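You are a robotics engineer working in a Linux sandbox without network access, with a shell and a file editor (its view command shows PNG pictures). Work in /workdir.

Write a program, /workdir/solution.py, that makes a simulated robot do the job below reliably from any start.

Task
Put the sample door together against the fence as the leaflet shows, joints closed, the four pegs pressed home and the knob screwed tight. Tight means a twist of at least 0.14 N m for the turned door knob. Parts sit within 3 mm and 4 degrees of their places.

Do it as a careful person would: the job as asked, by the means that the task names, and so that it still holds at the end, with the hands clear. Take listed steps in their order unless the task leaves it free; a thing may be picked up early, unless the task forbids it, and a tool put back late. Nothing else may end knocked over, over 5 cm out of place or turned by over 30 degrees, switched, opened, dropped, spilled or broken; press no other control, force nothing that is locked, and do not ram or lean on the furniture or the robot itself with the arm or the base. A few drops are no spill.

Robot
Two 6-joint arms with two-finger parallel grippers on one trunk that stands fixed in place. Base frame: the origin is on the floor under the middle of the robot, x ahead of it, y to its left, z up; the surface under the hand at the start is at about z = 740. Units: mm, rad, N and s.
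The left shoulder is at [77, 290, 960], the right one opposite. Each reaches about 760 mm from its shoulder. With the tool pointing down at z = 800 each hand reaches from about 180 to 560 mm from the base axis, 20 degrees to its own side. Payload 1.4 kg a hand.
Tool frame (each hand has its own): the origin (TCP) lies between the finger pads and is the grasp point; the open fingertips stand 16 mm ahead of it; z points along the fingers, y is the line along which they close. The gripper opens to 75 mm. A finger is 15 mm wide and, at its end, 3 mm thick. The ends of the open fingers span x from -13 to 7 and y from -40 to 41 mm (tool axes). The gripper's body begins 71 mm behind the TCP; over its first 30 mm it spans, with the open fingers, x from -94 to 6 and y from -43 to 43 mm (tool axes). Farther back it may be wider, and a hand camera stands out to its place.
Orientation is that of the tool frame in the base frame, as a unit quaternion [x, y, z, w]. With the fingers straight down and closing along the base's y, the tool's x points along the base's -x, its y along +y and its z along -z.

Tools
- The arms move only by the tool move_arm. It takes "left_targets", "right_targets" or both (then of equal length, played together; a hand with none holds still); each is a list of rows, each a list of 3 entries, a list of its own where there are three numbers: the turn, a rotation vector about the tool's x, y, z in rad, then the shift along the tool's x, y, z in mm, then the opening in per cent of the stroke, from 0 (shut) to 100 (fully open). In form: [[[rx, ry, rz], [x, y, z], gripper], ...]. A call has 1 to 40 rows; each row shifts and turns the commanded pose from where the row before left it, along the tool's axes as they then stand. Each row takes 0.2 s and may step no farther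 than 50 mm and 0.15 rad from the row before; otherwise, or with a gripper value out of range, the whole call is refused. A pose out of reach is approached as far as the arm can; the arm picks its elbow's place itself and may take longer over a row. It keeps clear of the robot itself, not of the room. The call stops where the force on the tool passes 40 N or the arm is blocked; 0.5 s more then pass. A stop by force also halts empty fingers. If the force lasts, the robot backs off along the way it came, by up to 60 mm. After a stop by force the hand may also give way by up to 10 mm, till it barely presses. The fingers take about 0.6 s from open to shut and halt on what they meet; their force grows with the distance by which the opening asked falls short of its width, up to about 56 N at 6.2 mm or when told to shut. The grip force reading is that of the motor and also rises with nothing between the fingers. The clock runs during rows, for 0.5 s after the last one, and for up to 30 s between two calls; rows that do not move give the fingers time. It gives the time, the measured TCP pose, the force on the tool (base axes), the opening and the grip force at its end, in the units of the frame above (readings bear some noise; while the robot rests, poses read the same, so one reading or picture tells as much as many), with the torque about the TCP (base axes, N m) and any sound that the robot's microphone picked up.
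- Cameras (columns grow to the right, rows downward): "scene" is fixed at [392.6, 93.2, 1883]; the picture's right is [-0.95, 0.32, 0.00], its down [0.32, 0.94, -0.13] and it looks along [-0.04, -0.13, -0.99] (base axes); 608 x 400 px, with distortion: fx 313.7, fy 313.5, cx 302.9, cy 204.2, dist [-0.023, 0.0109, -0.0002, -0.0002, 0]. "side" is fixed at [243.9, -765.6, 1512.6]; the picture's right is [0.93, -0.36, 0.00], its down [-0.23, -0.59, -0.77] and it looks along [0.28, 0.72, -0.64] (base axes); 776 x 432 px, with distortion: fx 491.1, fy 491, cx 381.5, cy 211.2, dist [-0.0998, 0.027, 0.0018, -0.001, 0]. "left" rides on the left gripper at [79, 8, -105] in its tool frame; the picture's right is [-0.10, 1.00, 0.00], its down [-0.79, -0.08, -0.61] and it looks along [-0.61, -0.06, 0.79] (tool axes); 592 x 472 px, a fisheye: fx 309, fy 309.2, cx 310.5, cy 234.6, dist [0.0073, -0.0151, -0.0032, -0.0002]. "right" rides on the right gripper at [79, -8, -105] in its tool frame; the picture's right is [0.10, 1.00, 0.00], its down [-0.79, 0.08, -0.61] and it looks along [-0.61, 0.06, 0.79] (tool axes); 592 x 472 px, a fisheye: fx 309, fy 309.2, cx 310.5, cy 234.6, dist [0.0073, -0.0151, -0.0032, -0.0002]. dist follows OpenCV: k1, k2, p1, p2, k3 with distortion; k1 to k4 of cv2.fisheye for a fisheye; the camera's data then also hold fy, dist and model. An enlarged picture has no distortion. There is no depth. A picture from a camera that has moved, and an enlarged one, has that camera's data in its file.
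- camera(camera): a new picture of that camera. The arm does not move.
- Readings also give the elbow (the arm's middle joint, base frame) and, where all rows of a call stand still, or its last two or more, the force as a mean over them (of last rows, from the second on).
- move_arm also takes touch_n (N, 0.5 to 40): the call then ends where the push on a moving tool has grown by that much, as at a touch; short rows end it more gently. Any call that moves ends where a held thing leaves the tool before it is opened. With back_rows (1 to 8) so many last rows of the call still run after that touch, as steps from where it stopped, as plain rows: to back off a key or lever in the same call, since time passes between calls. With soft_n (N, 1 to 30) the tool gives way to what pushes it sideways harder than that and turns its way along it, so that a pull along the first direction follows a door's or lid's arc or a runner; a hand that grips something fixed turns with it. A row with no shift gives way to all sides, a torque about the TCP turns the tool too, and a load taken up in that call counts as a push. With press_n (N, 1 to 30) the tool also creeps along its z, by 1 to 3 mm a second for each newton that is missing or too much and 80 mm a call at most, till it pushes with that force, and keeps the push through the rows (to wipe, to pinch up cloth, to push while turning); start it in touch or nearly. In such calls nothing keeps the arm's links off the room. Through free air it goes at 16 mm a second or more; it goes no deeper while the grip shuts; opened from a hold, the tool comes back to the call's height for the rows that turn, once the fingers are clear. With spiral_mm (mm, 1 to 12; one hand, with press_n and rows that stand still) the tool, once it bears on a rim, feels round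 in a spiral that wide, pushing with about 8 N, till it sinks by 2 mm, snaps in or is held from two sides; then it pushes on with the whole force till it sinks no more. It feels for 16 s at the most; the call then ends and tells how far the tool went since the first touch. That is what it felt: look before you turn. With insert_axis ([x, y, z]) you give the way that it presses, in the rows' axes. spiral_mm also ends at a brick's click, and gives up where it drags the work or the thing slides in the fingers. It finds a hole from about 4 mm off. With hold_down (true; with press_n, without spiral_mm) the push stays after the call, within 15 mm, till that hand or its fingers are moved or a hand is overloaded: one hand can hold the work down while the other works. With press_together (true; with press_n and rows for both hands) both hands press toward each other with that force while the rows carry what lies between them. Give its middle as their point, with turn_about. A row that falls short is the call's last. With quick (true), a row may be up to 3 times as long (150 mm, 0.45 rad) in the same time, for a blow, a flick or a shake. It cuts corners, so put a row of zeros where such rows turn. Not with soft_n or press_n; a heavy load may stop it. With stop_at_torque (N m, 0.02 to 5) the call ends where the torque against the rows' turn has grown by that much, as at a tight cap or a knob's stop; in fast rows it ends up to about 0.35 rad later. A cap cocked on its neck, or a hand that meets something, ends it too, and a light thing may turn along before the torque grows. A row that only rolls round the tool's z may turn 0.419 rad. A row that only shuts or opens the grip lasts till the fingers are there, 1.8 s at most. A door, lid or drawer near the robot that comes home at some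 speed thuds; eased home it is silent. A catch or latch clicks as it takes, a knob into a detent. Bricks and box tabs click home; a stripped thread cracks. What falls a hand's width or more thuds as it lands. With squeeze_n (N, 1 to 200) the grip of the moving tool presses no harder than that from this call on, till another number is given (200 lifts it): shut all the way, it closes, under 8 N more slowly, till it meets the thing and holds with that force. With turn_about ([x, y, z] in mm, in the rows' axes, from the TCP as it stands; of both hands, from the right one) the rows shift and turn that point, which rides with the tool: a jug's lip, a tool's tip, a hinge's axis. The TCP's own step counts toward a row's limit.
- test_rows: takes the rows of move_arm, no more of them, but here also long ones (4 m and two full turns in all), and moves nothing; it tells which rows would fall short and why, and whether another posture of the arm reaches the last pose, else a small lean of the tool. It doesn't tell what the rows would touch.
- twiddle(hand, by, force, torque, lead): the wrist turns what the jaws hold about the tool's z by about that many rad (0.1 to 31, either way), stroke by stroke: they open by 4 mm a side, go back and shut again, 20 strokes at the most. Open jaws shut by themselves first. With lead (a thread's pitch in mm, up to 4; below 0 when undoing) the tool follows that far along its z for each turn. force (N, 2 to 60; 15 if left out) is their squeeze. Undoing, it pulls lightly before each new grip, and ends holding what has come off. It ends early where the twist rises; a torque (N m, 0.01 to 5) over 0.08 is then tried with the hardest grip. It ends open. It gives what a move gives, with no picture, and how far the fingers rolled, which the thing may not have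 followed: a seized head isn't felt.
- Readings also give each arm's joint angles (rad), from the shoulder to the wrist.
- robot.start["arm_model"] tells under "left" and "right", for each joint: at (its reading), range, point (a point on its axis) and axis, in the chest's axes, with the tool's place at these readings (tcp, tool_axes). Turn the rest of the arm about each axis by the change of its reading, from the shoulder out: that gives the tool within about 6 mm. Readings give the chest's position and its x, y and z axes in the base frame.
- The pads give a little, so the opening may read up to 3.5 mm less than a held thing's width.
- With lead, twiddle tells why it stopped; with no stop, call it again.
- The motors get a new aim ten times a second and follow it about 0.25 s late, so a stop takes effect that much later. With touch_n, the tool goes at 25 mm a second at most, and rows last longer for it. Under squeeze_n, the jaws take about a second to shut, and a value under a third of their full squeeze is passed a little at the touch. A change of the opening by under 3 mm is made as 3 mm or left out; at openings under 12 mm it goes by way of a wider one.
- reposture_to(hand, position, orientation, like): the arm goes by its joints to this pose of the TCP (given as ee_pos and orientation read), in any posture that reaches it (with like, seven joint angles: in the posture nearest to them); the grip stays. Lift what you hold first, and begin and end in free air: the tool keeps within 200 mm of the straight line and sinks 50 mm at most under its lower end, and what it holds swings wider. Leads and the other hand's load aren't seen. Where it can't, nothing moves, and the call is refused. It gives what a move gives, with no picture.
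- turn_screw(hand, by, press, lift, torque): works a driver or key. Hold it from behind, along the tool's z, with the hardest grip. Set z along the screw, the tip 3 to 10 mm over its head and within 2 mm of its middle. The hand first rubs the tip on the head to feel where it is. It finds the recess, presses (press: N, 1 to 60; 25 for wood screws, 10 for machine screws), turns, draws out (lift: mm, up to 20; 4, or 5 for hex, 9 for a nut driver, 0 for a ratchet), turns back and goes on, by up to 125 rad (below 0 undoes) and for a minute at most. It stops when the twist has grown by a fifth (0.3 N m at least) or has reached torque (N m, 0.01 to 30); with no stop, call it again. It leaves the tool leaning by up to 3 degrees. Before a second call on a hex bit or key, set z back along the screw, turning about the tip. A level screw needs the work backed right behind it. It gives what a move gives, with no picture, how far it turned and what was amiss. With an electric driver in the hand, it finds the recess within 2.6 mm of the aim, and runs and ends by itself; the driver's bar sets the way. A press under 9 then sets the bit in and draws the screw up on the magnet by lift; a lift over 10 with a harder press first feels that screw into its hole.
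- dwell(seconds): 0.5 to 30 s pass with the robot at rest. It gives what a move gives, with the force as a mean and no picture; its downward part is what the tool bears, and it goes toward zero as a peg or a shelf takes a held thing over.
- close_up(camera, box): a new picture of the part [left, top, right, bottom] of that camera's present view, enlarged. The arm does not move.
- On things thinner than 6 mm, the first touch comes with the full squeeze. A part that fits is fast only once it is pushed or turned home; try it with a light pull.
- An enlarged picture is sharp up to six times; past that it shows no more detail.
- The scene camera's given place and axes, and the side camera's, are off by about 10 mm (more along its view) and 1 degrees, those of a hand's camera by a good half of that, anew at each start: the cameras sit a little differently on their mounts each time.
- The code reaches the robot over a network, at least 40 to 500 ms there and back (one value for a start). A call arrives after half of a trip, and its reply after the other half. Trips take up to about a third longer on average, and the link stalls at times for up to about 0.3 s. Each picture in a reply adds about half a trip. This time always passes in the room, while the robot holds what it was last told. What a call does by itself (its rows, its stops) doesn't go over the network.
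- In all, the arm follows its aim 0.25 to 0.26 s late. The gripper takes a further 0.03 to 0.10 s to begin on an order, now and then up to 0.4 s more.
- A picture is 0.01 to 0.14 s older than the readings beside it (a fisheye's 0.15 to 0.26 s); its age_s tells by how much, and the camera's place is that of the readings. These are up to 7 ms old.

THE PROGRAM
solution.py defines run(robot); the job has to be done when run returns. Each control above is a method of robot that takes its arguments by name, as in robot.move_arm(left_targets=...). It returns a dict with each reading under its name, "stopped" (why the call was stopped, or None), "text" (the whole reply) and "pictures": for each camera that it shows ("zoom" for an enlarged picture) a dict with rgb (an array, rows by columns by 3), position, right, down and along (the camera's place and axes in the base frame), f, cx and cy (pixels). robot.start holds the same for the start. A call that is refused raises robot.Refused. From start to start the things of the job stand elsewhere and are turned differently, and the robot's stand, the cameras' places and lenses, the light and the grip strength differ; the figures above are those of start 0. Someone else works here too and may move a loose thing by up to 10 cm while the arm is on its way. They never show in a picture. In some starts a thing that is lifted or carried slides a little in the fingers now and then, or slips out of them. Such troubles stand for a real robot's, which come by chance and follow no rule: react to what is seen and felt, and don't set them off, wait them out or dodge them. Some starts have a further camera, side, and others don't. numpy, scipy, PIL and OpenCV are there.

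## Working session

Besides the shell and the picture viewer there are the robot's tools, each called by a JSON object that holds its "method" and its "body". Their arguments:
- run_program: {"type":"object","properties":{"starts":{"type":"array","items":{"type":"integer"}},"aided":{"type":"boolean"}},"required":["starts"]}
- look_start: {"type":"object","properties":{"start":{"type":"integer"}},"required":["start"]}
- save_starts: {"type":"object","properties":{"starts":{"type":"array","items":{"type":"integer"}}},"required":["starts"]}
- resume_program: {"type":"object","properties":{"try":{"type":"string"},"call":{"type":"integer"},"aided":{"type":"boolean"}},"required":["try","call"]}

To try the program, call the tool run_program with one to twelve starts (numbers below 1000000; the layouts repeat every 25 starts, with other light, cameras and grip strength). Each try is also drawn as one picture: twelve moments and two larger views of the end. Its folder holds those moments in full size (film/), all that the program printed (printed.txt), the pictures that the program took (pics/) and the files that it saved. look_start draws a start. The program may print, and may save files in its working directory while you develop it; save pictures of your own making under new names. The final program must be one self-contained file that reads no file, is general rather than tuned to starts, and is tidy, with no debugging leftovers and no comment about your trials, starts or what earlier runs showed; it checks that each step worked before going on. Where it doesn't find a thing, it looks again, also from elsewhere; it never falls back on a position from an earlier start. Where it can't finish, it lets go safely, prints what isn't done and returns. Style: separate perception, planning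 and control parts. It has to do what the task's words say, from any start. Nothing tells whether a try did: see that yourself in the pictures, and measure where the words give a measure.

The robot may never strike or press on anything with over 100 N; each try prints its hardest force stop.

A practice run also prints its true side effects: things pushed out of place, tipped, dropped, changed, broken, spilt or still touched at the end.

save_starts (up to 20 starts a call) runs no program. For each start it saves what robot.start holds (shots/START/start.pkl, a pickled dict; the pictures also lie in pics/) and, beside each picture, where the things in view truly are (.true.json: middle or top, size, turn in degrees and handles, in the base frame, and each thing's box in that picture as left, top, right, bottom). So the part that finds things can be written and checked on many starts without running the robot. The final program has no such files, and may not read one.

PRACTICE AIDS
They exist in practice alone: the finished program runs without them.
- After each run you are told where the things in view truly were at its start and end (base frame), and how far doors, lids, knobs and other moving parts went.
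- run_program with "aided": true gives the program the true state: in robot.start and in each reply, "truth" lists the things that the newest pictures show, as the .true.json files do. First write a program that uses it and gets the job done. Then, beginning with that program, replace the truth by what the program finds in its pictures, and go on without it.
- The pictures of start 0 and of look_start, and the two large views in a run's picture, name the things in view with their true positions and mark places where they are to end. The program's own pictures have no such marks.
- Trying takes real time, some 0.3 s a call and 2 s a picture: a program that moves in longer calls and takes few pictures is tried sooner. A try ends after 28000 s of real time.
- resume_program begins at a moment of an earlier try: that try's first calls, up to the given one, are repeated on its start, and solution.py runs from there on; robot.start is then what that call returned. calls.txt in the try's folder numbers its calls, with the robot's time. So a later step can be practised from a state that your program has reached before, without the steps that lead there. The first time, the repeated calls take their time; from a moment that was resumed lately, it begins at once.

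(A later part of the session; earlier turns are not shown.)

```bash
cd /workdir && cat src/60_skills.py
```

```text
# ----------------------------------------------------------------------------
# Control: handling the parts
# ----------------------------------------------------------------------------

PARKED = np.array([-1.05, 0.0, 1.8, 1.3, math.pi / 2, 0.0])
LOOKOUTS = ((-40, 90, 130, 0, 0.3), (-90, 130, 100, -1.2, 0.2), (-20, 250, 90, 0, 0.3), (-20, 380, 150, 0, 0.4),
            (-140, 380, 130, 0, 0), (-140, 200, 130, 0, 0), (-140, 20, 130, 0, 0))
COARSE = spread(1.5, 1.2, 1.3, 1.5)
UP = np.array([0.0, 0.0, 1.0])
HOVER = 3.5
SLIDING_FORCE = 0.6
TIGHT = 0.3
PITCH = 1.0
SLIPPING_SQUEEZE = 6


class Worker:
    """Picks, places and pushes parts with one hand at a time, while the other keeps out of the way."""

    def __init__(self, robot):
        self.robot = robot
        self.bench = Bench(robot)
        self.arms = [Arm(robot, side) for side in ("left", "right")]
        self.planner = Planner(self.arms, self.bench)
        for arm in self.arms:
            arm.calibration = Calibration(arm.chain, self.bench.frame)

    def lift_needed(self, arm, tool):
        """How far a tool pose has to rise till the fingers, and what they hold, clear everything on the kit."""
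        points = [carry(tool, finger_shape(0).corners)]
        if arm.held:
            points.append(carry(tool @ arm.hold, arm.held.shape.corners))
        tops = [carry(part.pose, part.shape.corners)[:, 2].max() + 14 for part in self.bench.parts]
        return max([TRAVEL_HEIGHT] + tops) - np.vstack(points)[:, 2].min()

    def lift_off(self, arm):
        """Lift a held part a little. A peg that sits tight in its holder is pulled; anything else that sticks is left."""
        start = arm.tool
        in_holder = arm.held.kind == "peg" and abs(arm.load[1, 3] - HOLDER_Y) < 10
        for pull in (0, 5, 10, 15) if in_holder else (0,):
            arm.line(raised(start, 20), 7, pull * UP, arm.hold[:3, 3])
            if arm.tool[2, 3] > start[2, 3] + 9:
                return
        kind = arm.held.kind
        arm.line(start, force=NO_FORCE)
        self.let_go(arm, None)
        raise Trouble(f"the {kind} is stuck")

    def rise(self, arm):
        if arm.held and self.lift_needed(arm, arm.tool) > 30:
            self.lift_off(arm)
        height = self.lift_needed(arm, arm.tool)
        if height > 5:
            high = raised(arm.tool, height)
            if arm.calibration.margins(np.array([arm.tool, high])).min() > 0.01:
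                arm.line(high, pace=10)
            else:
                arm.dip(-height, TIP)

    def park(self, arm):
        if not arm.parked:
            self.rise(arm)
            arm.swing(arm.calibration.tool(PARKED, arm.play), pace=40)
            arm.parked = True

    def survey(self):
        for arm in self.arms:
            self.park(arm)
        self.bench.survey()

    def look_out(self, arm, x, y, z, yaw, tilt):
        """Look at the arm's own side of the kit from high up. Gives the view."""
        side = 1 if arm.side == "left" else -1
        arm.swing(pointing(x, side * y, z, side * yaw, tilt))
        return self.bench.look(arm)[0]

    def employ(self, arm):
        """Get a hand ready to move over the kit. The first time, it gets its bearings."""
        for other in self.arms:
            if other is not arm:
                self.park(other)
        arm.parked = False
        if arm.mount is None:
            arm.calibration = Calibration(arm.chain, self.bench.frame)
            for lookout in LOOKOUTS[:3]:
                self.look_out(arm, *lookout)
        self.rise(arm)

    def scout(self, kind):
        """Look for a missing part with the hands' cameras."""
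        for arm, lookout in itertools.product(self.arms, LOOKOUTS):
            if self.bench.missing(kind):
                self.employ(arm)
                with contextlib.suppress(Trouble):
                    self.bench.find_missing([self.look_out(arm, *lookout)])

    def travel(self, arm, tool):
        """Go over a tool pose. A load that juts out toward the leaflet is drawn back first."""
        self.employ(arm)
        jutting = carry(arm.load, arm.held.shape.corners)[:, 0].max() - KIT_HALF[0] if arm.held else 0
        if jutting > 10:
            arm.line(shifted(arm.tool, x=-jutting), pace=20)
        arm.swing(raised(tool, max(self.lift_needed(arm, tool), 15)))

    def reach_for(self, arm, part, tool):
        """Go over a tool pose, given in a part's frame, and look. Tells if the part lies as was thought."""
        planned = grip_frame(arm, part.kind, part.pose)
        self.travel(arm, planned @ tool)
        self.bench.inspect(arm, part)
        return np.all(np.abs(gap(planned, grip_frame(arm, part.kind, part.pose))) < spread(5, 5))

    def pick(self, arm, part, grip):
        """Shut the fingers on a part under the hand, and see how they hold it."""
        arm.set_opening(grip.opening)
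        arm.line(raised(grip_frame(arm, part.kind, part.pose) @ grip.tool, 22))
        if self.bench.look(arm, part)[1].shares[part] < 0.25:
            raise Trouble(f"the {part.kind} has gone from under the hand")
        frame = grip_frame(arm, part.kind, part.pose)
        if grip.opening - grip.width < 12:
            arm.settle(raised(frame @ grip.tool, 20), spread(1, 1, 2, 1.5), TIP)
        arm.line(frame @ grip.tool, pace=5)
        arm.settle(frame @ grip.tool, COARSE if part.kind in FLAT_PARTS else spread(0.9, 3, 1, 1.2))
        if part.kind in ROUND_PARTS:
            part.pose = frame
        arm.shut()
        if not grip.width - 7 < arm.opening < grip.width + 3:
            raise Trouble(f"the fingers missed the {part.kind}")
        self.bench.parts.remove(part)
        arm.held, arm.hold = part, clamped(part.kind, inverse(arm.tool) @ part.pose)
        part.doubt = spread(1.2, 1, 0.2, 0.6) if is_level(part) else spread(3, 6)
        self.bench.look(arm)
        part.doubt = np.maximum(part.doubt, spread(1.5, 1.5))

    def take(self, part, goal, aside=False):
        """Pick a part up in a grip that serves at its goal, and give the arm; or only put it aside.

        On the way it may be drawn nearer, or set down for a new grip.
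        """
        for _ in range(10):
            plan = self.planner.fetch(part, goal, aside)
            if plan is None:
                self.draw_near(part, goal)
                continue
            arm, grip, final = plan
            if self.reach_for(arm, part, grip.tool):
                self.pick(arm, part, grip)
                if final:
                    return arm
                self.set_down(arm, goal, aside)
                if aside:
                    return None
        raise Trouble(f"the {part.kind} doesn't stay where it is seen")

    def draw_near(self, part, goal):
        plan = self.planner.drag(part, goal) if part.kind in ("board", "tongued stile") else None
        if plan is None:
            raise Trouble(f"no hand can take the {part.kind}")
        self.shove(part, lambda: plan[1], plan[0])

    def set_down(self, arm, goal, aside=False):
        """Put the held part on a free piece of the mat."""
        self.rise(arm)
        self.bench.look(arm)
        plan = self.planner.stopover(arm.held, goal, aside, arm) or self.planner.stopover(arm.held, goal, False, arm)
        if plan is None:
            raise Trouble(f"there is no free place for the {arm.held.kind}")
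        self.put(arm, lambda: plan[2], spread(3, 3, 1.5, 1.5))

    def holding_at(self, arm, place):
        """The tool's pose that has the held part at a place."""
        return grip_frame(arm, arm.held.kind, place) @ inverse(arm.hold)

    def carry_to(self, arm, aim):
        """Carry the held part to over its aim, and look from there."""
        self.travel(arm, self.holding_at(arm, aim()))
        self.bench.look(arm)
        if arm.held.kind in FLAT_PARTS:
            above = self.holding_at(arm, raised(aim(), THICKNESS + 6))
            arm.line(above)
            arm.settle(above, 2 * COARSE)
        arm.line(self.holding_at(arm, raised(aim(), HOVER + 2)), pace=6)

    def line_up(self, arm, aim, tolerance, point=(0, 0, 0)):
        """Hold a point of the part just so over its aim that a dip will end there."""
        for _ in range(3):
            self.bench.look(arm)
            lever = carry(arm.hold, point)
            target = shifted(self.holding_at(arm, aim()), *(HOVER * arm.plunge(lever)))
            if arm.is_at(target, 1.3 * tolerance, lever, dipping=True):
                return
            arm.settle(target, tolerance, lever, dipping=True)

    def put(self, arm, aim, tolerance, point=(0, 0, 0)):
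        """Set the held part down on the mat. The aim is a function, as every look may correct it."""
        self.carry_to(arm, aim)
        self.line_up(arm, aim, tolerance, point)
        for _ in range(3):
            if arm.load[2, 3] > 0.6:
                arm.dip(arm.load[2, 3] + 0.6, arm.hold[:3, 3])
        self.let_go(arm, 0.0)

    def let_go(self, arm, height):
        """Open the fingers on a part that stands at a height, or at its own if that is None, and see where it is."""
        part, place = arm.held, arm.load
        arm.held = None
        self.bench.parts.append(part)
        part.pose = flat(*place[:2, 3], yaw_of(place), place[2, 3] if height is None else height)
        part.doubt = spread(0.3, 0.01, 2, 0.03) if height is None else level_doubt(1.5, 1)
        arm.set_opening(arm.opening + 2 + 2 * FINGER_ROOM)
        self.rise(arm)
        self.bench.look(arm, part)

    def withdraw(self, arm, x):
        """Draw the held part back out of the frame, turning it straight about the end that is least far in."""
        load = arm.load
        yaw = round(yaw_of(load) / math.pi) * math.pi
        behind = load[0, 3] - abs(math.sin(yaw_of(load))) * arm.held.shape.high[1]
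        for place in (behind, min(x, behind)):
            arm.line(self.holding_at(arm, flat(place, load[1, 3], yaw, load[2, 3] + 0.5)), 3, NO_FORCE)
        self.bench.unsettle()

    def get_behind(self, part, aim, side, along):
        """Set the fingers just off a flat part's +x or -x side. Gives the arm and its tool's pose in the part's frame."""
        back = flat(6 * side, 0)
        for _ in range(3):
            way = self.planner.way(part, pushers(part.kind, side, along), [part.pose @ back, aim()])
            if way is None:
                raise Trouble(f"no hand can push the {part.kind}")
            arm, grip = way
            if self.reach_for(arm, part, back @ grip.tool):
                arm.set_opening(grip.opening)
                start = part.pose @ back
                arm.line(start @ grip.tool, pace=6)
                arm.settle(start @ grip.tool, spread(1.2, 1, 1.3, 1.5), TIP)
                return arm, shifted(grip.tool, y=-arm.error(start @ grip.tool, TIP)[:3] @ start[:3, 1])
        raise Trouble(f"the {part.kind} doesn't stay where it is seen")

    def note_push(self, arm, part, tool):
        reached = arm.tool @ inverse(tool)
        part.pose, part.doubt = flat(*reached[:2, 3], yaw_of(reached)), level_doubt(2.5, 2)
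        self.bench.unsettle()

    def guide(self, arm, part, aim, tool, mouth):
        """Push a stile over the tips of both tenons by short steps, looking after each to keep it on its line.

        Gives the tool's pose in the stile's frame as corrected, and whether the stile went on squarely.
        """
        x, y = part.pose[:2, 3]
        for _ in range(12):
            x = min(x + 4, part.pose[0, 3] + 8)
            y += np.clip(aim()[1, 3] - part.pose[1, 3], -3, 3)
            arm.line(flat(x, y) @ tool, 3, np.array([SLIDING_FORCE, 0, 0]))
            before = part.pose
            self.note_push(arm, part, tool)
            part.pose = flat(max(before[0, 3], part.pose[0, 3]), before[1, 3])
            self.bench.look(arm, part)
            square = abs(yaw_of(part.pose)) < 0.025
            if part.pose[0, 3] > mouth + (6 if square else 0):
                break
        return shifted(tool, y=y - part.pose[1, 3]), square

    def shove(self, part, aim, side, force=0.0, along=0, mouth=None):
        """Slide a flat part over the mat to its aim, with the fingers against its +x or -x side."""
        arm, tool = self.get_behind(part, aim, side, along)
        square = True
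        if mouth is not None:
            tool, square = self.guide(arm, part, aim, tool, mouth)
        if square:
            start, place = part.pose, aim()
            direction = -side * place[:3, 0]
            length = np.linalg.norm(gap(start, place)[:3])
            for way in [*np.arange(10, length - 4, 20), length]:
                target = blend(start, place, way / max(length, 1e-6)) @ tool
                arm.line(target, 5, NO_FORCE)
                short = arm.error(target, TIP)[:3] @ direction
                if short > 7:
                    break
            if force:
                arm.line(shifted(target, *(direction * (1 - short))), 5, force * direction)
            self.note_push(arm, part, tool)
        arm.line(raised(part.pose @ flat(6 * side, 0) @ tool, 4), force=NO_FORCE)
        self.rise(arm)
        self.bench.look(arm, part)

    def steer(self, rail, side, place):
        """Swing a rail's free end sideways to where a pose has it, by shutting the fingers round its tenon."""
        way = self.planner.way(rail, tenon_grips(side), [place])
        if way is None:
            raise Trouble("no hand can reach the rail's tenon")
        arm, grip = way
        self.travel(arm, place @ grip.tool)
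        arm.set_opening(grip.opening)
        arm.line(place @ grip.tool, pace=6)
        self.bench.look(arm)
        arm.settle(place @ grip.tool, np.r_[2, 0.5, spread(0, 1.5, 1.5, 2)[2:]], TIP)
        arm.set_opening(grip.width - 0.5)
        arm.set_opening(grip.opening)
        self.bench.unsettle()
        self.rise(arm)
        self.bench.look(arm, rail)

    def seek(self, arm, aim):
        """Lower the held peg till it drops into its hole, or the knob till it drops over the stud."""
        self.carry_to(arm, aim)
        seeker = Seeker()
        for _ in range(12):
            self.line_up(arm, lambda: shifted(aim(), *seeker.best()), spread(0.4, 5, 1.2, 1.3))
            for _ in range(2):
                if gap(aim(), arm.load)[2] > -2.5:
                    arm.dip(gap(aim(), arm.load)[2] + 4, arm.hold[:3, 3])
            eye = self.bench.look(arm)[0].pose[:3, 3]
            foot, rim = arm.held.pose[:3, 3], aim()[:3, 3]
            if foot[2] < rim[2] - 2.2:
                return
            touching = eye + (foot - eye) * (eye[2] - rim[2]) / (eye[2] - foot[2])
            arm.hold = inverse(arm.tool) @ shifted(arm.load, *(touching - foot))
            seeker.missed((touching - rim)[:2])
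            arm.dip(-HOVER, arm.hold[:3, 3])
        raise Trouble(f"the {arm.held.kind} doesn't find its seat")

    def press(self, arm, hole):
        """Press the held peg down its hole, harder as long as it doesn't go on. Gives the height of its foot."""
        force = 0.0
        while force < 17:
            height = arm.load[2, 3]
            target = self.holding_at(arm, pose((*hole[:2, 3], max(height - 4, -1))))
            arm.line(target, 2, force * np.array([0.1, 0, -1]), arm.hold[:3, 3])
            if arm.load[2, 3] > height - 1.5:
                force += 4
        arm.relax()
        self.bench.unsettle()
        self.bench.look(arm)
        return arm.load[2, 3]

    def start_thread(self, arm, stud):
        """Set the held knob on the stud and turn it with a push, so that its thread takes."""
        tool = flat(0, 0, -heading(inverse(arm.hold))) @ inverse(arm.hold)
        first, last = self.planner.sweep(arm, stud(), tool)
        arm.hold = inverse(flat(0, 0, first - arm.calibration.bearing(stud())) @ tool)
        self.seek(arm, stud)
        arm.line(arm.tool, force=-4 * UP, point=arm.hold[:3, 3])
        arm.orbit(arm.tool, arm.load[:3, 3], last - first, force=-8 * UP)
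        arm.relax()
        self.bench.unsettle()
        self.bench.look(arm)
        if arm.load[2, 3] > STUD_TOP - 4:
            raise Trouble("the knob hasn't gone down over the stud")
        self.let_go(arm, None)

    def close_on(self, arm, knob, stud, tool, squeeze):
        """Look at the knob between the open fingers, and shut them on it."""
        knob.pose, knob.doubt = pose((*stud()[:2, 3], knob.pose[2, 3])), spread(0.7, 0.01, 1.5, 0.03)
        self.bench.unsettle()
        self.bench.look(arm, knob)
        target = flat(*knob.pose[:2, 3], heading(arm.tool), knob.pose[2, 3]) @ tool
        arm.settle(target, spread(1, 10, 1.3, 1.5))
        arm.shut(squeeze)
        if not 24 < arm.opening < 34:
            raise Trouble("the fingers missed the knob")

    def screw(self, arm, knob, stud, grip):
        """Screw the knob down, stroke by stroke, in a grip that slips where it comes to its seat. Then tighten it."""
        first, last = self.planner.sweep(arm, knob.pose, grip.tool)
        target = flat(*knob.pose[:2, 3], first, knob.pose[2, 3]) @ grip.tool
        self.travel(arm, target)
        arm.set_opening(grip.opening)
        self.bench.look(arm)
        arm.line(target, pace=5)
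        for _ in range(30):
            self.close_on(arm, knob, stud, grip.tool, SLIPPING_SQUEEZE)
            arm.orbit(arm.tool, knob.pose[:3, 3], last - first, PITCH * (last - first) / math.tau, -3 * UP)
            seated = arm.twist() > 0.08
            arm.relax()
            arm.set_opening(grip.opening)
            arm.orbit(flat(*knob.pose[:2, 3], last, knob.pose[2, 3]) @ grip.tool, knob.pose[:3, 3], (first - last) * (0.5 if seated else 1))
            if seated:
                break

    def tighten(self, arm, knob, stud, grip):
        """Twist the knob in the hardest grip till it no longer gives. Tells if that came about."""
        self.close_on(arm, knob, stud, grip.tool, FULL_SQUEEZE)
        for _ in range(40):
            arm.orbit(arm.tool, knob.pose[:3, 3], -0.002, force=np.array([0, 0, -5, 0, 0, -1000 * TIGHT]))
            tight = arm.twist() > 0.8 * TIGHT
            if tight:
                break
        arm.relax()
        arm.set_opening(grip.opening)
        self.bench.unsettle()
        self.rise(arm)
        self.bench.look(arm, knob)
        return tight

    def recover(self):
        """After trouble, get both hands empty and clear of the parts."""
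        self.bench.stale = True
        for arm in (arm for arm in self.arms if not arm.parked):
            if arm.held and arm.is_shut:
                arm.held = None
            if arm.held:
                self.unload(arm)
            else:
                arm.relax()
                arm.set_opening(arm.opening + 10)
            self.rise(arm)

    def unload(self, arm):
        """Let go of a part safely: where it is if it stands on something, else on a free piece of the mat."""
        arm.relax()
        part = arm.held
        part.pose = arm.load
        clear = part.bottom - float(ground(self.bench.bodies, part.middle))
        if clear > 2:
            try:
                return self.set_down(arm, Goal([], usual_grips(part.kind)), aside=True)
            except Trouble:
                if not arm.held or arm.is_shut:
                    raise
            part.pose = arm.load
            arm.dip(part.bottom - float(ground(self.bench.bodies, part.middle)), arm.hold[:3, 3])
        return self.let_go(arm, None)
```

```bash
cd /workdir && cat src/70_job.py src/38_bench.py
```

```text
# ----------------------------------------------------------------------------
# The job
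# ----------------------------------------------------------------------------

TRIES = 8
PEG_SEAT = 3.0


class Job:
    """Does whatever the bench shows to be next in the leaflet's order, till nothing is left."""

    def __init__(self, robot):
        self.worker = Worker(robot)
        self.bench = self.worker.bench
        self.door = Door(self.bench)
        self.tries = collections.Counter()
        self.pushes = collections.Counter()
        self.closed_at = None
        self.tight = False

    def next_step(self):
        """What isn't done yet, and the method with its arguments that does it; None when the door is finished."""
        filled, strays = self.door.filled(), self.door.strays()
        empty = next((slot for slot in SLOTS if slot not in filled), None)
        short = [slot for slot, part in filled.items() if self.is_short(slot, part)]
        usable = empty and not short and [part.kind for part in strays] == [empty.kind]
        if strays and (short or empty) and not usable:
            return f"clearing the {strays[0].kind} out of the way", self.clear, strays[0]
        upcoming = TONGUED if TONGUED in filled and filled[TONGUED].pose[0, 3] < TONGUED.mouth - 10 else empty
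        crooked = set(short) <= {upcoming} and self.crooked_rail(upcoming, filled)
        if crooked:
            return f"squaring the rails for {upcoming.name}", self.square, crooked, filled
        if short:
            last = list(filled)[-1]
            slot = next((slot for slot in short if slot in RAILS and last is not TONGUED), last)
            return f"pushing {slot.name} home", self.push_home, slot, filled[slot]
        if empty:
            return f"laying {empty.name}", self.lay, empty
        for number, (slot, side) in enumerate(HOLES, 1):
            hole = functools.partial(self.door.hole, slot, side, filled[slot])
            if self.door.standing_at("peg", hole()) not in self.bench.built_in:
                return f"pressing peg {number} home", self.fit_peg, hole, filled[slot]
        if not self.tight:
            return "screwing the knob tight", self.fit_knob, functools.partial(self.door.stud, filled[TONGUED])
        return None

    def is_short(self, slot, part):
        """Whether a part has yet to be pushed home. The door is closed by a firm push, and again if it has given since."""
        if slot is TONGUED and (self.closed_at is None or part.pose[0, 3] < self.closed_at - 0.9):
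            return True
        return slot.lacking(part) > 2.5

    def crooked_rail(self, slot, filled):
        """The rail whose rear tenon has to be set right before a slot's part can come in; None if both will do."""
        if slot not in (*BOARDS, TONGUED):
            return None
        outward = [(self.door.tenon(rail, filled[rail], -1)[1] - filled[GROOVED].pose[1, 3]) * side - HOLE_Y
                   for rail, side in zip(RAILS, both(1))]
        narrowest, widest, skew = (-1.2, 1.2, 2.5) if slot is TONGUED else (-2.5, 6, 3.5)
        if narrowest < sum(outward) < widest and abs(outward[1] - outward[0]) / 2 < skew:
            return None
        return RAILS[np.argmax(np.abs(outward))]

    def choose(self, kind, goal):
        """The loose part of a kind to take next: one that is in the way, else the nearest that a hand can take."""
        if not any(part.kind == kind for part in self.door.loose()):
            self.worker.survey()
            self.worker.scout(kind)
        strays = self.door.strays()
        parts = sorted((part for part in self.door.loose() if part.kind == kind),
                       key=lambda part: (part not in strays, not is_level(part), round(part.middle[0] / 20), -abs(part.middle[1])))
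        if not parts:
            raise Trouble(f"no loose {kind} is to be seen")
        return next((part for part in parts if len(parts) == 1 or self.worker.planner.fetch(part, goal)), parts[0])

    def clear(self, part):
        self.worker.take(part, Goal([], usual_grips(part.kind)), aside=True)

    def lay(self, slot, part=None):
        """Set a part down at the entry of its slot. One that has got stuck on its way in is drawn back first."""
        arm = self.worker.take(part or self.choose(slot.kind, slot.goal), slot.goal)
        if part and arm.load[0, 3] > slot.entry[0, 3] + 2:
            self.worker.withdraw(arm, slot.entry[0, 3])
        self.pushes[slot] = 0
        tolerance = spread(1.5, 1.5, 1.2, 1) if slot in BOARDS else np.r_[1.5, 0.6, spread(0, 0.7, 1.2, 1)[2:]]
        point = (-slot.rear * 99, 1, 0) if slot in RAILS else (0, 0, 0)
        self.worker.put(arm, lambda: self.door.entry(slot), tolerance, point)

    def push_home(self, slot, part):
        """Push a part home, more firmly the second time. If it stays short after that, lay it anew."""
        tries = self.pushes[slot]
        self.pushes[slot] += 1
        if tries >= (4 if slot is TONGUED else 2) and slot.lacking(part) > 2.5 and not self.door.pegged:
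            self.lay(slot, part)
        elif slot is TONGUED:
            self.close(part)
        else:
            self.worker.shove(part, lambda: self.door.home(slot, part), slot.rear, 8.0 if tries else 3.0)
        if slot.lacking(part) <= 2.5:
            self.pushes[slot] = 0
            if slot in BOARDS:
                stile = self.door.filled()[GROOVED]
                self.bench.tie(part, stile, stile.pose @ inverse(GROOVED.place) @ slot.place)

    def close(self, stile):
        """Push the tongued stile over the tenons. If one end hangs back, that end is pushed level first."""
        x, yaw = stile.pose[0, 3], yaw_of(stile.pose)
        if abs(yaw) > 0.02 and TONGUED.mouth - 3 < x < TONGUED.place[0, 3] - 4:
            aim = flat(x + HOLE_Y * abs(yaw) + 2, 3 * self.door.middle_line(TONGUED) - 2 * stile.pose[1, 3])
            self.worker.shove(stile, lambda: aim, TONGUED.rear, 4.0, along=math.copysign(80, yaw))
            return
        self.worker.shove(stile, lambda: self.door.home(TONGUED, stile), TONGUED.rear, 8.0,
                          mouth=TONGUED.mouth if x < TONGUED.mouth + 4 else None)
        if TONGUED.lacking(stile) <= 2.5:
            self.closed_at = stile.pose[0, 3]

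    def square(self, slot, filled):
        rail = filled[slot]
        place = shifted(slot.place, x=-slot.lacking(rail), y=filled[GROOVED].pose[1, 3])
        self.worker.steer(rail, slot.rear, place)

    def fit_peg(self, hole, stile):
        goal = Goal([hole(), raised(hole(), PEG_SEAT - THICKNESS)], usual_grips("peg"))
        standing = self.door.standing_at("peg", hole())
        peg = standing or self.choose("peg", goal)
        arm = self.worker.take(peg, goal)
        if not standing:
            self.worker.seek(arm, hole)
        height = self.worker.press(arm, hole())
        self.door.pegged = self.door.filled()
        self.bench.built_in.update(self.door.pegged.values())
        self.worker.let_go(arm, None)
        if height > PEG_SEAT + 1.8:
            raise Trouble("the peg isn't home")
        self.bench.tie(peg, stile, raised(hole(), PEG_SEAT - THICKNESS))

    def fit_knob(self, stud):
        goal = Goal([raised(stud(), -8)], round_grips("knob", (TURNING_TILT,)))
        knob = self.door.standing_at("knob", stud())
        if knob is None:
            knob = self.choose("knob", goal)
            self.worker.start_thread(self.worker.take(knob, goal), stud)
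        self.bench.built_in.add(knob)
        grip = goal.grips[0]
        arm = max(self.worker.arms, key=lambda arm: np.subtract(*self.worker.planner.sweep(arm, knob.pose, grip.tool))
                  - 0.8 * arm.parked)
        self.worker.screw(arm, knob, stud, grip)
        self.tight = self.worker.tighten(arm, knob, stud, grip) and knob.pose[2, 3] < THICKNESS + 2

    def advance(self):
        """Do the next step. Tells if there was none left."""
        if self.bench.stale:
            self.worker.survey()
        step = self.next_step()
        if step is None:
            return True
        self.task, method, *arguments = step
        self.tries[self.task] += 1
        method(*arguments)
        return False

    def run(self):
        self.task = "finding the parts"
        for _ in range(120):
            try:
                if self.advance():
                    self.worker.survey()
                    if self.next_step() is None:
                        print("The door is finished.")
                        return
            except Trouble as trouble:
                print(f"While {self.task}: {trouble}.")
                self.tries["trouble"] += 0.4
                with contextlib.suppress(Trouble):
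                    self.worker.recover()
            if max(self.tries.values(), default=0) > TRIES:
                break
        print(f"Not done: {self.task} and the steps after it.")
        with contextlib.suppress(Trouble):
            self.worker.recover()
            for arm in self.worker.arms:
                self.worker.park(arm)


def run(robot):
    Job(robot).run()

# ----------------------------------------------------------------------------
# Perception: keeping track of the bench
# ----------------------------------------------------------------------------

LIKELY_KIT = flat(485, -30, 0, TABLE_HEIGHT + KIT_HEIGHT)
LEAST_DOUBT = level_doubt(0.3, 0.12)
STILL_THERE = 0.28


class Trouble(Exception):
    """A step didn't work out."""


def is_level(body):
    return body.doubt[3] < 0.01


def is_upright(place):
    return lean_of(place) < 0.4


def trued(place):
    """A round thing's pose. If it lies, it is rolled about its own axis till its x points down."""
    if is_upright(place) or place[2, 2] < -0.9:
        return place
    across = unit(np.cross((0, 0, 1), place[:3, 2]))
    return pose(place[:3, 3], np.stack([np.cross(across, place[:3, 2]), across, place[:3, 2]], axis=1))


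class Bench:
    """Where the kit and its parts are, as the cameras have shown them."""

    def __init__(self, robot):
        self.robot = robot
        self.kit = Body("kit", np.eye(4))
        self.parts = []
        self.built_in = set()
        self.ties = {}
        self.frame = LIKELY_KIT
        self.felt = {}
        self.stale = True

    @property
    def bodies(self):
        return [self.kit] + self.parts

    def others(self, *parts):
        return [body for body in self.bodies if body not in parts]

    def of_kind(self, kind):
        return [part for part in self.parts if part.kind == kind]

    def missing(self, kind):
        return LOOSE_PARTS[kind] - len(self.of_kind(kind))

    def tie(self, part, host, place):
        """A part that sits fast on another is no longer judged by itself: it goes where its host goes."""
        self.built_in.add(part)
        self.ties[part] = host, inverse(host.pose) @ place
        self.move_tied()

    def move_tied(self):
        for part, (host, place) in self.ties.items():
            part.pose = host.pose @ place

    def unsettle(self):
        """After a push, any part of the door may have moved a little."""
        for part in self.parts:
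            if abs(part.middle[1]) < 140:
                part.doubt = np.maximum(part.doubt, level_doubt(1.2, 1))

    def overview(self):
        """Enlarged views of the kit and the table round it from the scene camera."""
        picture = self.robot.camera(camera="scene")["pictures"]["scene"]
        whole = find_kit(picture, self.frame)
        if whole is None:
            raise Trouble("the kit board doesn't show in the scene camera")
        self.frame = stated_pose(picture) @ inverse(whole.pose)
        views = []
        for y in (-310, 0, 310):
            corners = whole.pixels(np.array(box((-230, 190), (y - 190, y + 190), (0,)), float))
            limits = np.r_[np.maximum(corners.min(axis=0), 0), np.minimum(corners.max(axis=0), whole.size - 1)]
            picture = self.robot.close_up(camera="scene", box=[int(limit) for limit in limits])["pictures"]["zoom"]
            place = inverse(self.frame) @ stated_pose(picture)
            view = View(picture, place, about_origin(place, np.diag(spread(2, 0.2, 4, 0.3) ** 2)))
            view.balance([self.kit], whole.felt)
            Fit(view, self.bodies, [self.kit], {}, (5, 4, 3, 2))
            views.append(view)
        return views

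    def survey(self):
        """With both hands empty and out of the way, check the known parts and find the missing ones."""
        views = self.overview()
        known, self.parts, unsure = self.parts, [], []
        holder = [Body("peg", flat(x, HOLDER_Y, 0, PEG_FOOT), level_doubt(0.5, 0.01)) for x in HOLDER_XS]
        for part in known or [Body("grooved stile", flat(FENCE_X - 19, 0), level_doubt(2, 1))] + holder:
            view, rest = clearest(views, part.middle), [self.kit] + [other for other in known if other is not part]
            seen = Body(part.kind, part.pose, np.maximum(part.doubt, level_doubt(1.5, 1)))
            if part not in self.ties and examine(view, rest, seen) > STILL_THERE:
                if np.linalg.norm(seen.middle - part.middle) > 2:
                    part.pose, part.doubt = seen.pose, seen.doubt
                self.parts.append(part)
            elif part in self.built_in:
                self.parts.append(part)
            elif (standing_out(view, rest + [part], part) or 0) > 0.4:
                unsure.append(part)
        self.move_tied()
        self.find_missing(views)
        for part in unsure:
            if self.missing(part.kind) and not any(overlap(part, other) for other in self.parts):
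                self.parts.append(part)
        self.stale = False

    def find_missing(self, views):
        for kind in LOOSE_PARTS:
            if self.missing(kind):
                self.parts += search(views, self.bodies, kind, self.missing(kind))

    def hand_view(self, arm):
        """A picture from a hand, set where the arm's calibration has it."""
        picture = arm.picture()
        if arm.mount is None:
            rough = View(picture, arm.tool @ arm.stated_mount, None)
            rough.balance(self.bodies + hand_bodies(arm.tool, arm.opening))
            arm.mount = fit_mount(picture, arm.stated_mount, np.diag(spread(6, 0.4) ** 2), arm.opening, rough.felt)[0].pose
        camera, covariance = arm.calibration.expect(arm.joints, arm.play, arm.mount)
        view = View(picture, camera, covariance, hand_bodies(arm.tool, arm.opening))
        if arm.held:
            arm.held.pose = arm.tool @ arm.hold
            view.riders.append(arm.held)
        view.balance(self.bodies + view.riders, self.felt.get(arm.side))
        return view

    def align(self, view, unsure):
        """Fit a hand's camera, and the parts, to its picture."""
        bodies = self.bodies + view.riders
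        wanted = [body for body in bodies if body.kind not in ("fingers", "palm") and body not in self.ties]
        priors = {item: item.pose for item in [view] + wanted}
        ahead = carry(view.pose, [[0, 0, 150]])
        if pixel_doubt(view, ahead, view.pose[:3, 3], view.covariance) > 5:
            place_camera(view, bodies)
            view.balance(bodies, view.felt)
            priors.update({rider: rider.pose for rider in view.riders})
        for body in unsure:
            place_body(view, bodies, body)
        return Fit(view, bodies, wanted, priors)

    def look(self, arm, *unsure):
        """Look through a hand's camera. This corrects the arm's calibration, the parts in view and the one held."""
        view = self.hand_view(arm)
        unsure = [*unsure, arm.held] if arm.held else unsure
        before = {body: body.pose for body in self.parts + view.riders}
        expected, covariance = view.pose, view.covariance
        for widening in (1, 3, 8):
            view.covariance = covariance * widening ** 2
            fit = self.align(view, unsure)
            if fit.share > 0.4:
                break
            view.pose = expected
            for body, place in before.items():
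                body.pose = place
        else:
            raise Trouble(f"the kit doesn't show as expected in the {arm.side} camera")
        arm.calibration.learn(view.pose, fit.covariance)
        self.felt[arm.side] = view.felt
        if arm.held:
            if arm.held.kind in ROUND_PARTS and arm.held.doubt[2] > 1:
                eye, distance = view.pose[:3, 3], np.linalg.norm((arm.hold - arm.mount)[:3, 3])
                arm.held.pose = pose(eye + distance * unit(arm.held.pose[:3, 3] - eye), arm.held.pose[:3, :3])
            arm.hold = inverse(view.pose @ inverse(arm.mount)) @ arm.held.pose
        for part in (part for part in self.parts if part not in self.ties):
            if fit.counts[part] > 100 and fit.shares[part] < 0.4:
                self.follow(view, part, fit.shares[part])
            elif fit.shares[part] > 0.3 and is_level(part):
                part.doubt = np.maximum(fit.doubts[part], LEAST_DOUBT)
        self.move_tied()
        return view, fit

    def follow(self, view, part, share):
        """Look near by for a part that fits badly where it was."""
        seen = Body(part.kind, part.pose, np.maximum(part.doubt, level_doubt(6, 3)))
        score = examine(view, self.others(part), seen)
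        if score > max(FOUND, share + 0.1):
            part.pose, part.doubt = seen.pose, np.maximum(part.doubt, level_doubt(1, 0.5))
        elif share < 0.2:
            self.stale = True

    def inspect(self, arm, part):
        """Look at a part before touching it: is it there, and which way round?"""
        part.doubt = np.maximum(part.doubt, level_doubt(2, 1.5))
        view, _ = self.look(arm, part)
        options = [Body(part.kind, part.pose, np.maximum(part.doubt, level_doubt(2, 1.5)))]
        if part.kind in FLAT_PARTS:
            options.append(reversed_body(options[0]))
        scores = [examine(view, self.others(part), option) for option in options]
        if max(scores) < STILL_THERE:
            raise Trouble(f"the {part.kind} isn't where it was")
        if scores[-1] > scores[0]:
            part.pose = options[-1].pose
        if part.kind in ROUND_PARTS:
            part.pose = trued(part.pose)
```

```bash
cd /workdir && cat src/40_planning.py
```

```text
# ----------------------------------------------------------------------------
# Planning: grips
# ----------------------------------------------------------------------------

DOWN = np.diag([-1.0, 1.0, -1.0])
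FINGERTIP = 16.0
STROKE = 75.0
TRAVEL_HEIGHT = 50.0
FINGER_ROOM = 8.0
JOINT_ROOM = 0.06
TURNING_TILT = 11
HAND_CORNERS = np.array(box((-94, 6), both(43), (-71, -101)) + box((60, 100), both(30), (-90, -125)), float)


def pointing(x, y, z, yaw, tilt):
    """A tool pose with the fingertips over (x, y) and z above the ground, swung forward by tilt."""
    turn = rotation((0, 0, yaw)) @ rotation((0, -tilt, 0)) @ DOWN
    return pose((x, y, z + 6.5 * abs(math.sin(tilt))), turn) @ pose((0, 0, -FINGERTIP))


def raised(place, height):
    return shifted(place, z=height)


def levelled(place):
    """A flat part's pose, tipped level about its middle."""
    middle = carry(place, (0, 0, THICKNESS / 2))
    return flat(*middle[:2], yaw_of(place), middle[2] - THICKNESS / 2)


def clamped(kind, hold):
    """How a part lies in the hand once the pads have shut on it: square to them and midway between."""
    if kind in FLAT_PARTS:
        axis = hold[:3, np.abs(hold[1, :2]).argmax()]
        turn = rotation(np.cross(axis * np.sign(axis[1]), (0, 1, 0)))
    else:
        turn = rotation(np.cross(hold[:3, 2], unit(hold[:3, 2] * (1, 0, 1))))
    middle = SHAPES[kind].middle
    return pose(carry(hold, middle) * (1, 0, 1), turn @ hold[:3, :3]) @ pose(-middle)


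class Grip:
    """A way to hold or push a part: the tool's pose in the part's frame, the opening to come with and a cost."""

    def __init__(self, tool, width, cost, room=FINGER_ROOM):
        self.tool = tool
        self.width = width
        self.opening = width + 2 * room
        self.cost = cost


@functools.lru_cache(maxsize=None)
def flat_grips(kind, offsets=(0, -25, 25, -50, 50), tilts=(0, 10, 20, 30, 40), height=3, room=FINGER_ROOM):
    """Grips across a flat part, along its length and with the hand leaning along it."""
    shape = SHAPES[kind]
    size = shape.high - shape.low
    along = 0.0 if size[0] > size[1] else math.pi / 2
    return [Grip(flat(*shape.middle[:2], yaw) @ pointing(offset + 7 * math.tan(tilt), 0, height, 0, tilt),
                 size[:2].min(), (offset / 45) ** 2 + 2 * (tilt - 0.1) ** 2 + (height - 3 + FINGER_ROOM - room) / 3, room)
            for yaw, offset, tilt in itertools.product((along, along + math.pi), offsets, np.radians(tilts))]


def awkward_grips(part):
    """Shallow and narrow grips for a flat part that is hemmed in, rolled with it if it leans."""
    tipped = inverse(levelled(part.pose)) @ part.pose
    grips = []
    for share in (0,) if is_level(part) else (0, 0.5, 1):
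        for height, room in itertools.product((3, 6, 9), (8, 5, 3.5)):
            for grip in flat_grips(part.kind, (0, -35, 35, -65, 65), (0, 20, 35), height, room):
                tool = blend(pose((0, 0, 9)), tipped @ pose((0, 0, 9)), share) @ pose((0, 0, -9)) @ grip.tool
                section = carry(inverse(tool) @ tipped, part.shape.points)
                section = section[np.abs(section[:, 0]) < 12]
                across = section[section[:, 2] < FINGERTIP - 2, 1]
                if len(across) and np.ptp(across) > np.ptp(section[:, 1]) - 6:
                    centred = tool @ pose((0, (section[:, 1].max() + section[:, 1].min()) / 2, 0))
                    grips.append(Grip(centred, np.ptp(section[:, 1]), grip.cost + 2 * lean_of(tipped) * (1 - share), room))
    return grips


@functools.lru_cache(maxsize=None)
def round_grips(kind, tilts):
    """Grips on the top of a peg, which leave its foot free to enter a hole, or round the head of the knob."""
    grips = []
    for yaw, tilt in itertools.product(np.radians((0, -30, 30, -60, 60, -90, 90)), np.radians(tilts)):
        if kind == "peg":
            tool, width = pointing(2.3 - 6.1 * math.cos(tilt), 0, 21, 0, tilt), 8
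        else:
            tool, width = pointing(8.5 * math.sin(tilt), 0, 20.5 - 8.5 * math.cos(tilt) - 6.5 * math.sin(tilt), 0, tilt), 31
        grips.append(Grip(flat(0, 0, yaw) @ tool, width, yaw ** 2 + tilt ** 2))
    return grips


def usual_grips(kind):
    return flat_grips(kind) if kind in FLAT_PARTS else round_grips(kind, (0, TURNING_TILT, 20, 28, 35))


@functools.lru_cache(maxsize=None)
def pushers(kind, side, along=0):
    """Ways to set the fingers against a flat part's +x or -x side: nearly shut on a rail's tenon, else wide open."""
    part = Body(kind, np.eye(4))
    aside, opening, tilts = (1, 12.0, (28, 35, 42)) if kind == "rail" else (along, STROKE, (15, 20, 25, 32, 40))
    grips = []
    for yaw, tilt in itertools.product((0, math.pi), np.radians(tilts)):
        tool = pointing(side * (part.shape.high[0] + 30), aside, 4.5, yaw, tilt)
        fingers = carry(tool, finger_shape(opening).points)
        fingers = fingers[fingers[:, 2] < THICKNESS]
        way = next(way for way in np.arange(0, 60, 0.25) if depth_in(part, fingers - (side * way, 0, 0)).max() > 0)
        grips.append(Grip(shifted(tool, x=-side * way), opening, 3 * (tilt - 0.55) ** 2, room=0))
    return grips


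@functools.lru_cache(maxsize=None)
def tenon_grips(side):
    """Ways to take the tenon at a rail's +x or -x end between the fingertips."""
    return [Grip(pointing(side * 91, 1, 4, math.pi * (side > 0), tilt), 24, 3 * (tilt - 0.45) ** 2, room=13)
            for tilt in np.radians((20, 27, 35))]


# ----------------------------------------------------------------------------
# Planning: which hand, which grip and by way of where
# ----------------------------------------------------------------------------

LANE = Body("lane", np.eye(4), shape=Shape([Solid(box((-165, FENCE_X), both(142), (-20, 40)), UNKNOWN)], step=500))


def room(points, bodies):
    """At least how far points lie from all these bodies."""
    centre = points.mean(axis=0)
    reach = np.linalg.norm(points - centre, axis=1).max() + 15
    near = [body for body in bodies
            if np.linalg.norm(body.middle - centre) < reach + np.linalg.norm(body.shape.high - body.shape.low) / 2]
    return min([15.0, points[:, 2].min() + KIT_HEIGHT] + [-depth_in(body, points).max() for body in near])


def outline_of(kind, place):
    """Points round a part, at a height where they meet the other things on the mat."""
    return carry(place, SHAPES[kind].points[::5] * (1, 1, 0) + (0, 0, 13.5))


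def hand_fits(tool, opening, bodies):
    fingers = carry(tool, finger_shape(float(round(opening))).points[::3])
    return room(fingers, bodies) > 1.5 and room(carry(tool, HAND_CORNERS), bodies) > 10


def grip_frame(arm, kind, place):
    """The frame that a part's grips are given in: level for a flat part, facing the arm for a round one that stands."""
    if kind in FLAT_PARTS:
        return levelled(place)
    return flat(*place[:2, 3], arm.calibration.bearing(place), place[2, 3]) if is_upright(place) else place


def strain(arm, kind, grips, places):
    """For each grip and place, a cost that grows as the joints near their ends, there or above it."""
    tools = np.array([grip_frame(arm, kind, place) for place in places]) @ np.array([grip.tool for grip in grips])[:, None]
    high = tools.copy()
    high[..., 2, 3] += TRAVEL_HEIGHT
    margins = arm.calibration.margins(np.array([tools, high]).reshape(-1, 4, 4)).reshape(2, *tools.shape[:2]).min(axis=0)
    costs = np.where(margins > JOINT_ROOM, 0.1 / np.maximum(margins, JOINT_ROOM) ** 1.3, np.inf)
    return costs + np.array([[grip.cost] for grip in grips]) + 0.4 * arm.parked


class Planner:
    """Chooses hands, grips and places for what the bench shows."""

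    def __init__(self, arms, bench):
        self.arms = arms
        self.bench = bench

    def way(self, part, grips, places, arms=None):
        """The arm and grip that serve best at all these poses of a part, with room for the fingers; None if none does."""
        bodies = self.bench.others(part)
        rated = [(cost, arm, grip) for arm in (arms or self.arms) if grips
                 for cost, grip in zip(strain(arm, part.kind, grips, places).max(axis=1), grips) if cost < np.inf]
        for _, arm, grip in sorted(rated, key=lambda option: option[0]):
            if all(hand_fits(grip_frame(arm, part.kind, place) @ grip.tool, grip.opening, bodies) for place in places):
                return arm, grip
        return None

    def sweep(self, arm, knob, tool):
        """The headings between which a hand can turn a knob: its left and right ends."""
        yaws = arm.calibration.bearing(knob) + np.radians(np.arange(-130, 131, 5))
        margins = arm.calibration.margins(np.array([flat(*knob[:2, 3], yaw, knob[2, 3]) @ tool for yaw in yaws]))
        runs = [list(run) for good, run in itertools.groupby(range(len(yaws)), lambda i: margins[i] > 0.12) if good]
        longest = max(runs, key=len, default=[0])
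        return yaws[longest[-1]], yaws[longest[0]]

    def free_places(self, part, aside):
        """Poses in which a part lies well on the mat with room all round it; aside means out of the door's way."""
        bodies = self.bench.others(part) + [LANE] * aside
        yaws = np.radians((0, 90, 180, 270) if part.kind in FLAT_PARTS else (0,))
        places = []
        for x, y, yaw in itertools.product(range(-120, 101, 20), range(-390, 391, 30), yaws):
            points = outline_of(part.kind, flat(x, y, yaw))
            if np.all(np.abs(points[:, :2]) < KIT_HALF - 4) and room(points, bodies) > 13:
                places.append(flat(x, y, yaw))
        return places

    def leg(self, kind, arms, grips, ends, places):
        """For each place, the least cost of carrying a part between it and the ends in one grip."""
        costs = [np.full(len(places), np.inf)]
        for arm in arms:
            at_ends = strain(arm, kind, grips, ends).max(axis=1) if ends else np.zeros(len(grips))
            best = [index for index in np.argsort(at_ends)[:12] if at_ends[index] < np.inf]
            if best:
                costs += list(np.maximum(strain(arm, kind, [grips[index] for index in best], places), at_ends[best, None]))
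        return np.min(costs, axis=0)

    def stopover(self, part, goal, aside, holder=None):
        """Where to set a part down so that it can go on to its goal: the arm, the grip and the place; None if nowhere."""
        if holder:
            arms, grips, starts = [holder], [Grip(inverse(holder.hold), holder.opening, 0)], []
        else:
            arms, grips, starts = self.arms, usual_grips(part.kind), [part.pose]
        places = self.free_places(part, aside)
        if not places:
            return None
        total = self.leg(part.kind, arms, grips, starts, places)
        total += np.minimum(self.leg(part.kind, self.arms, goal.grips, goal.places, places), 50)
        total += [sum(np.linalg.norm(gap(place, end)[:3]) for end in (part.pose, *goal.places[:1])) / 600 for place in places]
        for index in np.argsort(total)[:15]:
            way = self.way(part, grips, [*starts, places[index]], arms) if total[index] < np.inf else None
            if way:
                return *way, places[index]
        return None

    def fetch(self, part, goal, aside=False):
        """How to pick a part up: the arm, the grip and whether that grip serves at the goal; None if it can't be done."""
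        if is_level(part):
            way = None if aside else self.way(part, goal.grips, [part.pose, *goal.places])
            if way:
                return *way, True
            way = self.stopover(part, goal, aside)
            if way:
                return *way[:2], False
        way = self.way(part, awkward_grips(part) if part.kind in FLAT_PARTS else [], [part.pose])
        return way and (*way, False)

    def drag(self, part, goal):
        """Where to draw a board or stile that lies out of reach: its side to draw by and the place; None if nowhere."""
        side = 1 if part.pose[0, 0] > 0 else -1
        best = None
        for distance in range(20, 141, 20):
            place = part.pose @ flat(-side * distance, 0)
            points = outline_of(part.kind, place)
            if room(points, self.bench.others(part)) < 6 or points[:, 0].min() < -KIT_HALF[0]:
                break
            if self.way(part, flat_grips(part.kind), [place]):
                best = side, place
                if self.way(part, flat_grips(part.kind, tilts=(0, 10, 20, 30)), [shifted(place, x=20), *goal.places]):
                    break
        return best


# ----------------------------------------------------------------------------
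# Planning: the door
# ----------------------------------------------------------------------------

class Goal:
    """The poses in which a part has to be held, and the grips that will do for that."""

    def __init__(self, places, grips):
        self.places = places
        self.grips = grips


class Slot:
    """Where a flat part belongs. It is set down at the entry and pushed along x; at the mouth it meets the frame."""

    def __init__(self, name, kind, place, entry, mouth):
        self.name = name
        self.kind = kind
        self.place = place
        self.entry = shifted(place, x=entry - place[0, 3])
        self.mouth = mouth
        self.rear = -1 if place[0, 0] > 0 else 1
        self.goal = Goal([self.entry], flat_grips(kind))

    def lacking(self, part):
        """How far a part is short of its place."""
        return self.place[0, 3] - part.pose[0, 3]

    def has_on_track(self, part):
        off = gap(self.place, part.pose)
        return (part.kind == self.kind and is_level(part) and np.all(np.abs(off[1:]) < spread(10, 8, 3)[1:])
                and self.entry[0, 3] - 15 < part.pose[0, 3] < self.place[0, 3] + 6)


SLOTS = [Slot("the grooved stile", "grooved stile", flat(112, 0), 76, 84),
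         Slot("the right rail", "rail", flat(21, -111), -11, -3),
         Slot("the left rail", "rail", flat(21, 111, math.pi), -11, -3),
         *(Slot(f"board {number + 1}", "board", flat(75 - 36 * number, 0), -103, -62) for number in range(4)),
         Slot("the tongued stile", "tongued stile", flat(-70, 0), -112, -97)]
GROOVED, RAILS, BOARDS, TONGUED = SLOTS[0], SLOTS[1:3], SLOTS[3:7], SLOTS[7]
HOLES = [(slot, side) for slot in (GROOVED, TONGUED) for side in both(1)]


class Door:
    """Tells from the bench how far the door has got."""

    def __init__(self, bench):
        self.bench = bench
        self.pegged = None

    def filled(self):
        """The part in each slot, or on its way in, up to the first empty slot."""
        if self.pegged:
            return self.pegged
        parts = {}
        for slot in SLOTS:
            found = [part for part in self.bench.parts if slot.has_on_track(part) and part not in parts.values()]
            if not found:
                break
            parts[slot] = min(found, key=slot.lacking)
        return parts

    def loose(self):
        filled = self.filled()
        placed = [*filled.values(), *self.bench.built_in]
        if TONGUED in filled:
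            placed += [self.standing_at("peg", self.hole(slot, side, filled[slot])) for slot, side in HOLES]
            placed.append(self.standing_at("knob", self.stud(filled[TONGUED])))
        return [part for part in self.bench.parts if part not in placed]

    def strays(self):
        """Loose parts that are in the door's way, or that lean on another part. The highest come first."""
        def leaning(part):
            others = self.bench.others(part, self.bench.kit)
            return not is_level(part) and room(carry(part.pose, part.shape.points), others) < 2 < part.middle[2] - 9
        found = [part for part in self.loose() if leaning(part) or depth_in(LANE, carry(part.pose, part.shape.points)).max() > 0]
        return sorted(found, key=lambda part: -part.middle[2])

    def tenon(self, slot, part, end):
        """The middle of the tip of a rail's front (1) or rear (-1) tenon."""
        return carry(part.pose, (-end * slot.rear * 99, 1, THICKNESS / 2))

    def middle_line(self, slot):
        """The y along which a slot's part has to come in."""
        parts = self.filled()
        if slot in RAILS and GROOVED in parts:
            return slot.place[1, 3] + parts[GROOVED].pose[1, 3]
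        if slot is not GROOVED and all(rail in parts for rail in RAILS):
            return np.mean([self.tenon(rail, parts[rail], -1)[1] for rail in RAILS])
        return slot.place[1, 3]

    def entry(self, slot):
        return shifted(slot.entry, y=self.middle_line(slot) - slot.entry[1, 3])

    def home(self, slot, part):
        """Where to push a part: to its place, but along its own line as long as it is short of the mouth."""
        stile = self.filled().get(GROOVED)
        if slot is TONGUED:
            return shifted(slot.place, y=self.middle_line(slot) if part.pose[0, 3] < slot.mouth + 12 else part.pose[1, 3])
        return slot.place if slot is GROOVED or stile is None else shifted(slot.place, y=stile.pose[1, 3])

    def hole(self, slot, side, stile=None):
        """The top of a peg's hole, in a stile that is in its place unless it is given."""
        inset = HOLE_INSET if slot is TONGUED else -HOLE_INSET
        return pose(carry(stile.pose if stile else slot.place, (inset, side * HOLE_Y, THICKNESS)))

    def stud(self, stile=None):
        return pose(carry(stile.pose if stile else TONGUED.place, (0, 0, STUD_TOP)))

    def standing_at(self, kind, place):
        """The peg that stands in a hole, or the knob on the stud; None if there is none."""
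        for part in self.bench.of_kind(kind):
            off = part.pose[:3, 3] - place[:3, 3]
            if is_upright(part.pose) and np.linalg.norm(off[:2]) < 6 and off[2] < -2:
                return part
        return None


class Seeker:
    """Where a hole or the stud may truly lie, relative to where it is seen."""

    CAPTURE = 0.85

    def __init__(self):
        self.spots = np.array(list(itertools.product(np.arange(-3, 3.1, 0.25), repeat=2)))
        self.chances = np.exp(-0.5 * np.square(self.spots / 0.8).sum(axis=1))

    def caught(self, offsets, blur):
        return ndtr((self.CAPTURE - np.linalg.norm(self.spots - offsets[..., None, :], axis=-1)) / blur)

    def best(self):
        return self.spots[np.argmax(self.caught(self.spots, 0.5) @ self.chances)]

    def missed(self, offset):
        self.chances *= 1 - 0.9 * self.caught(offset, 0.25)
```

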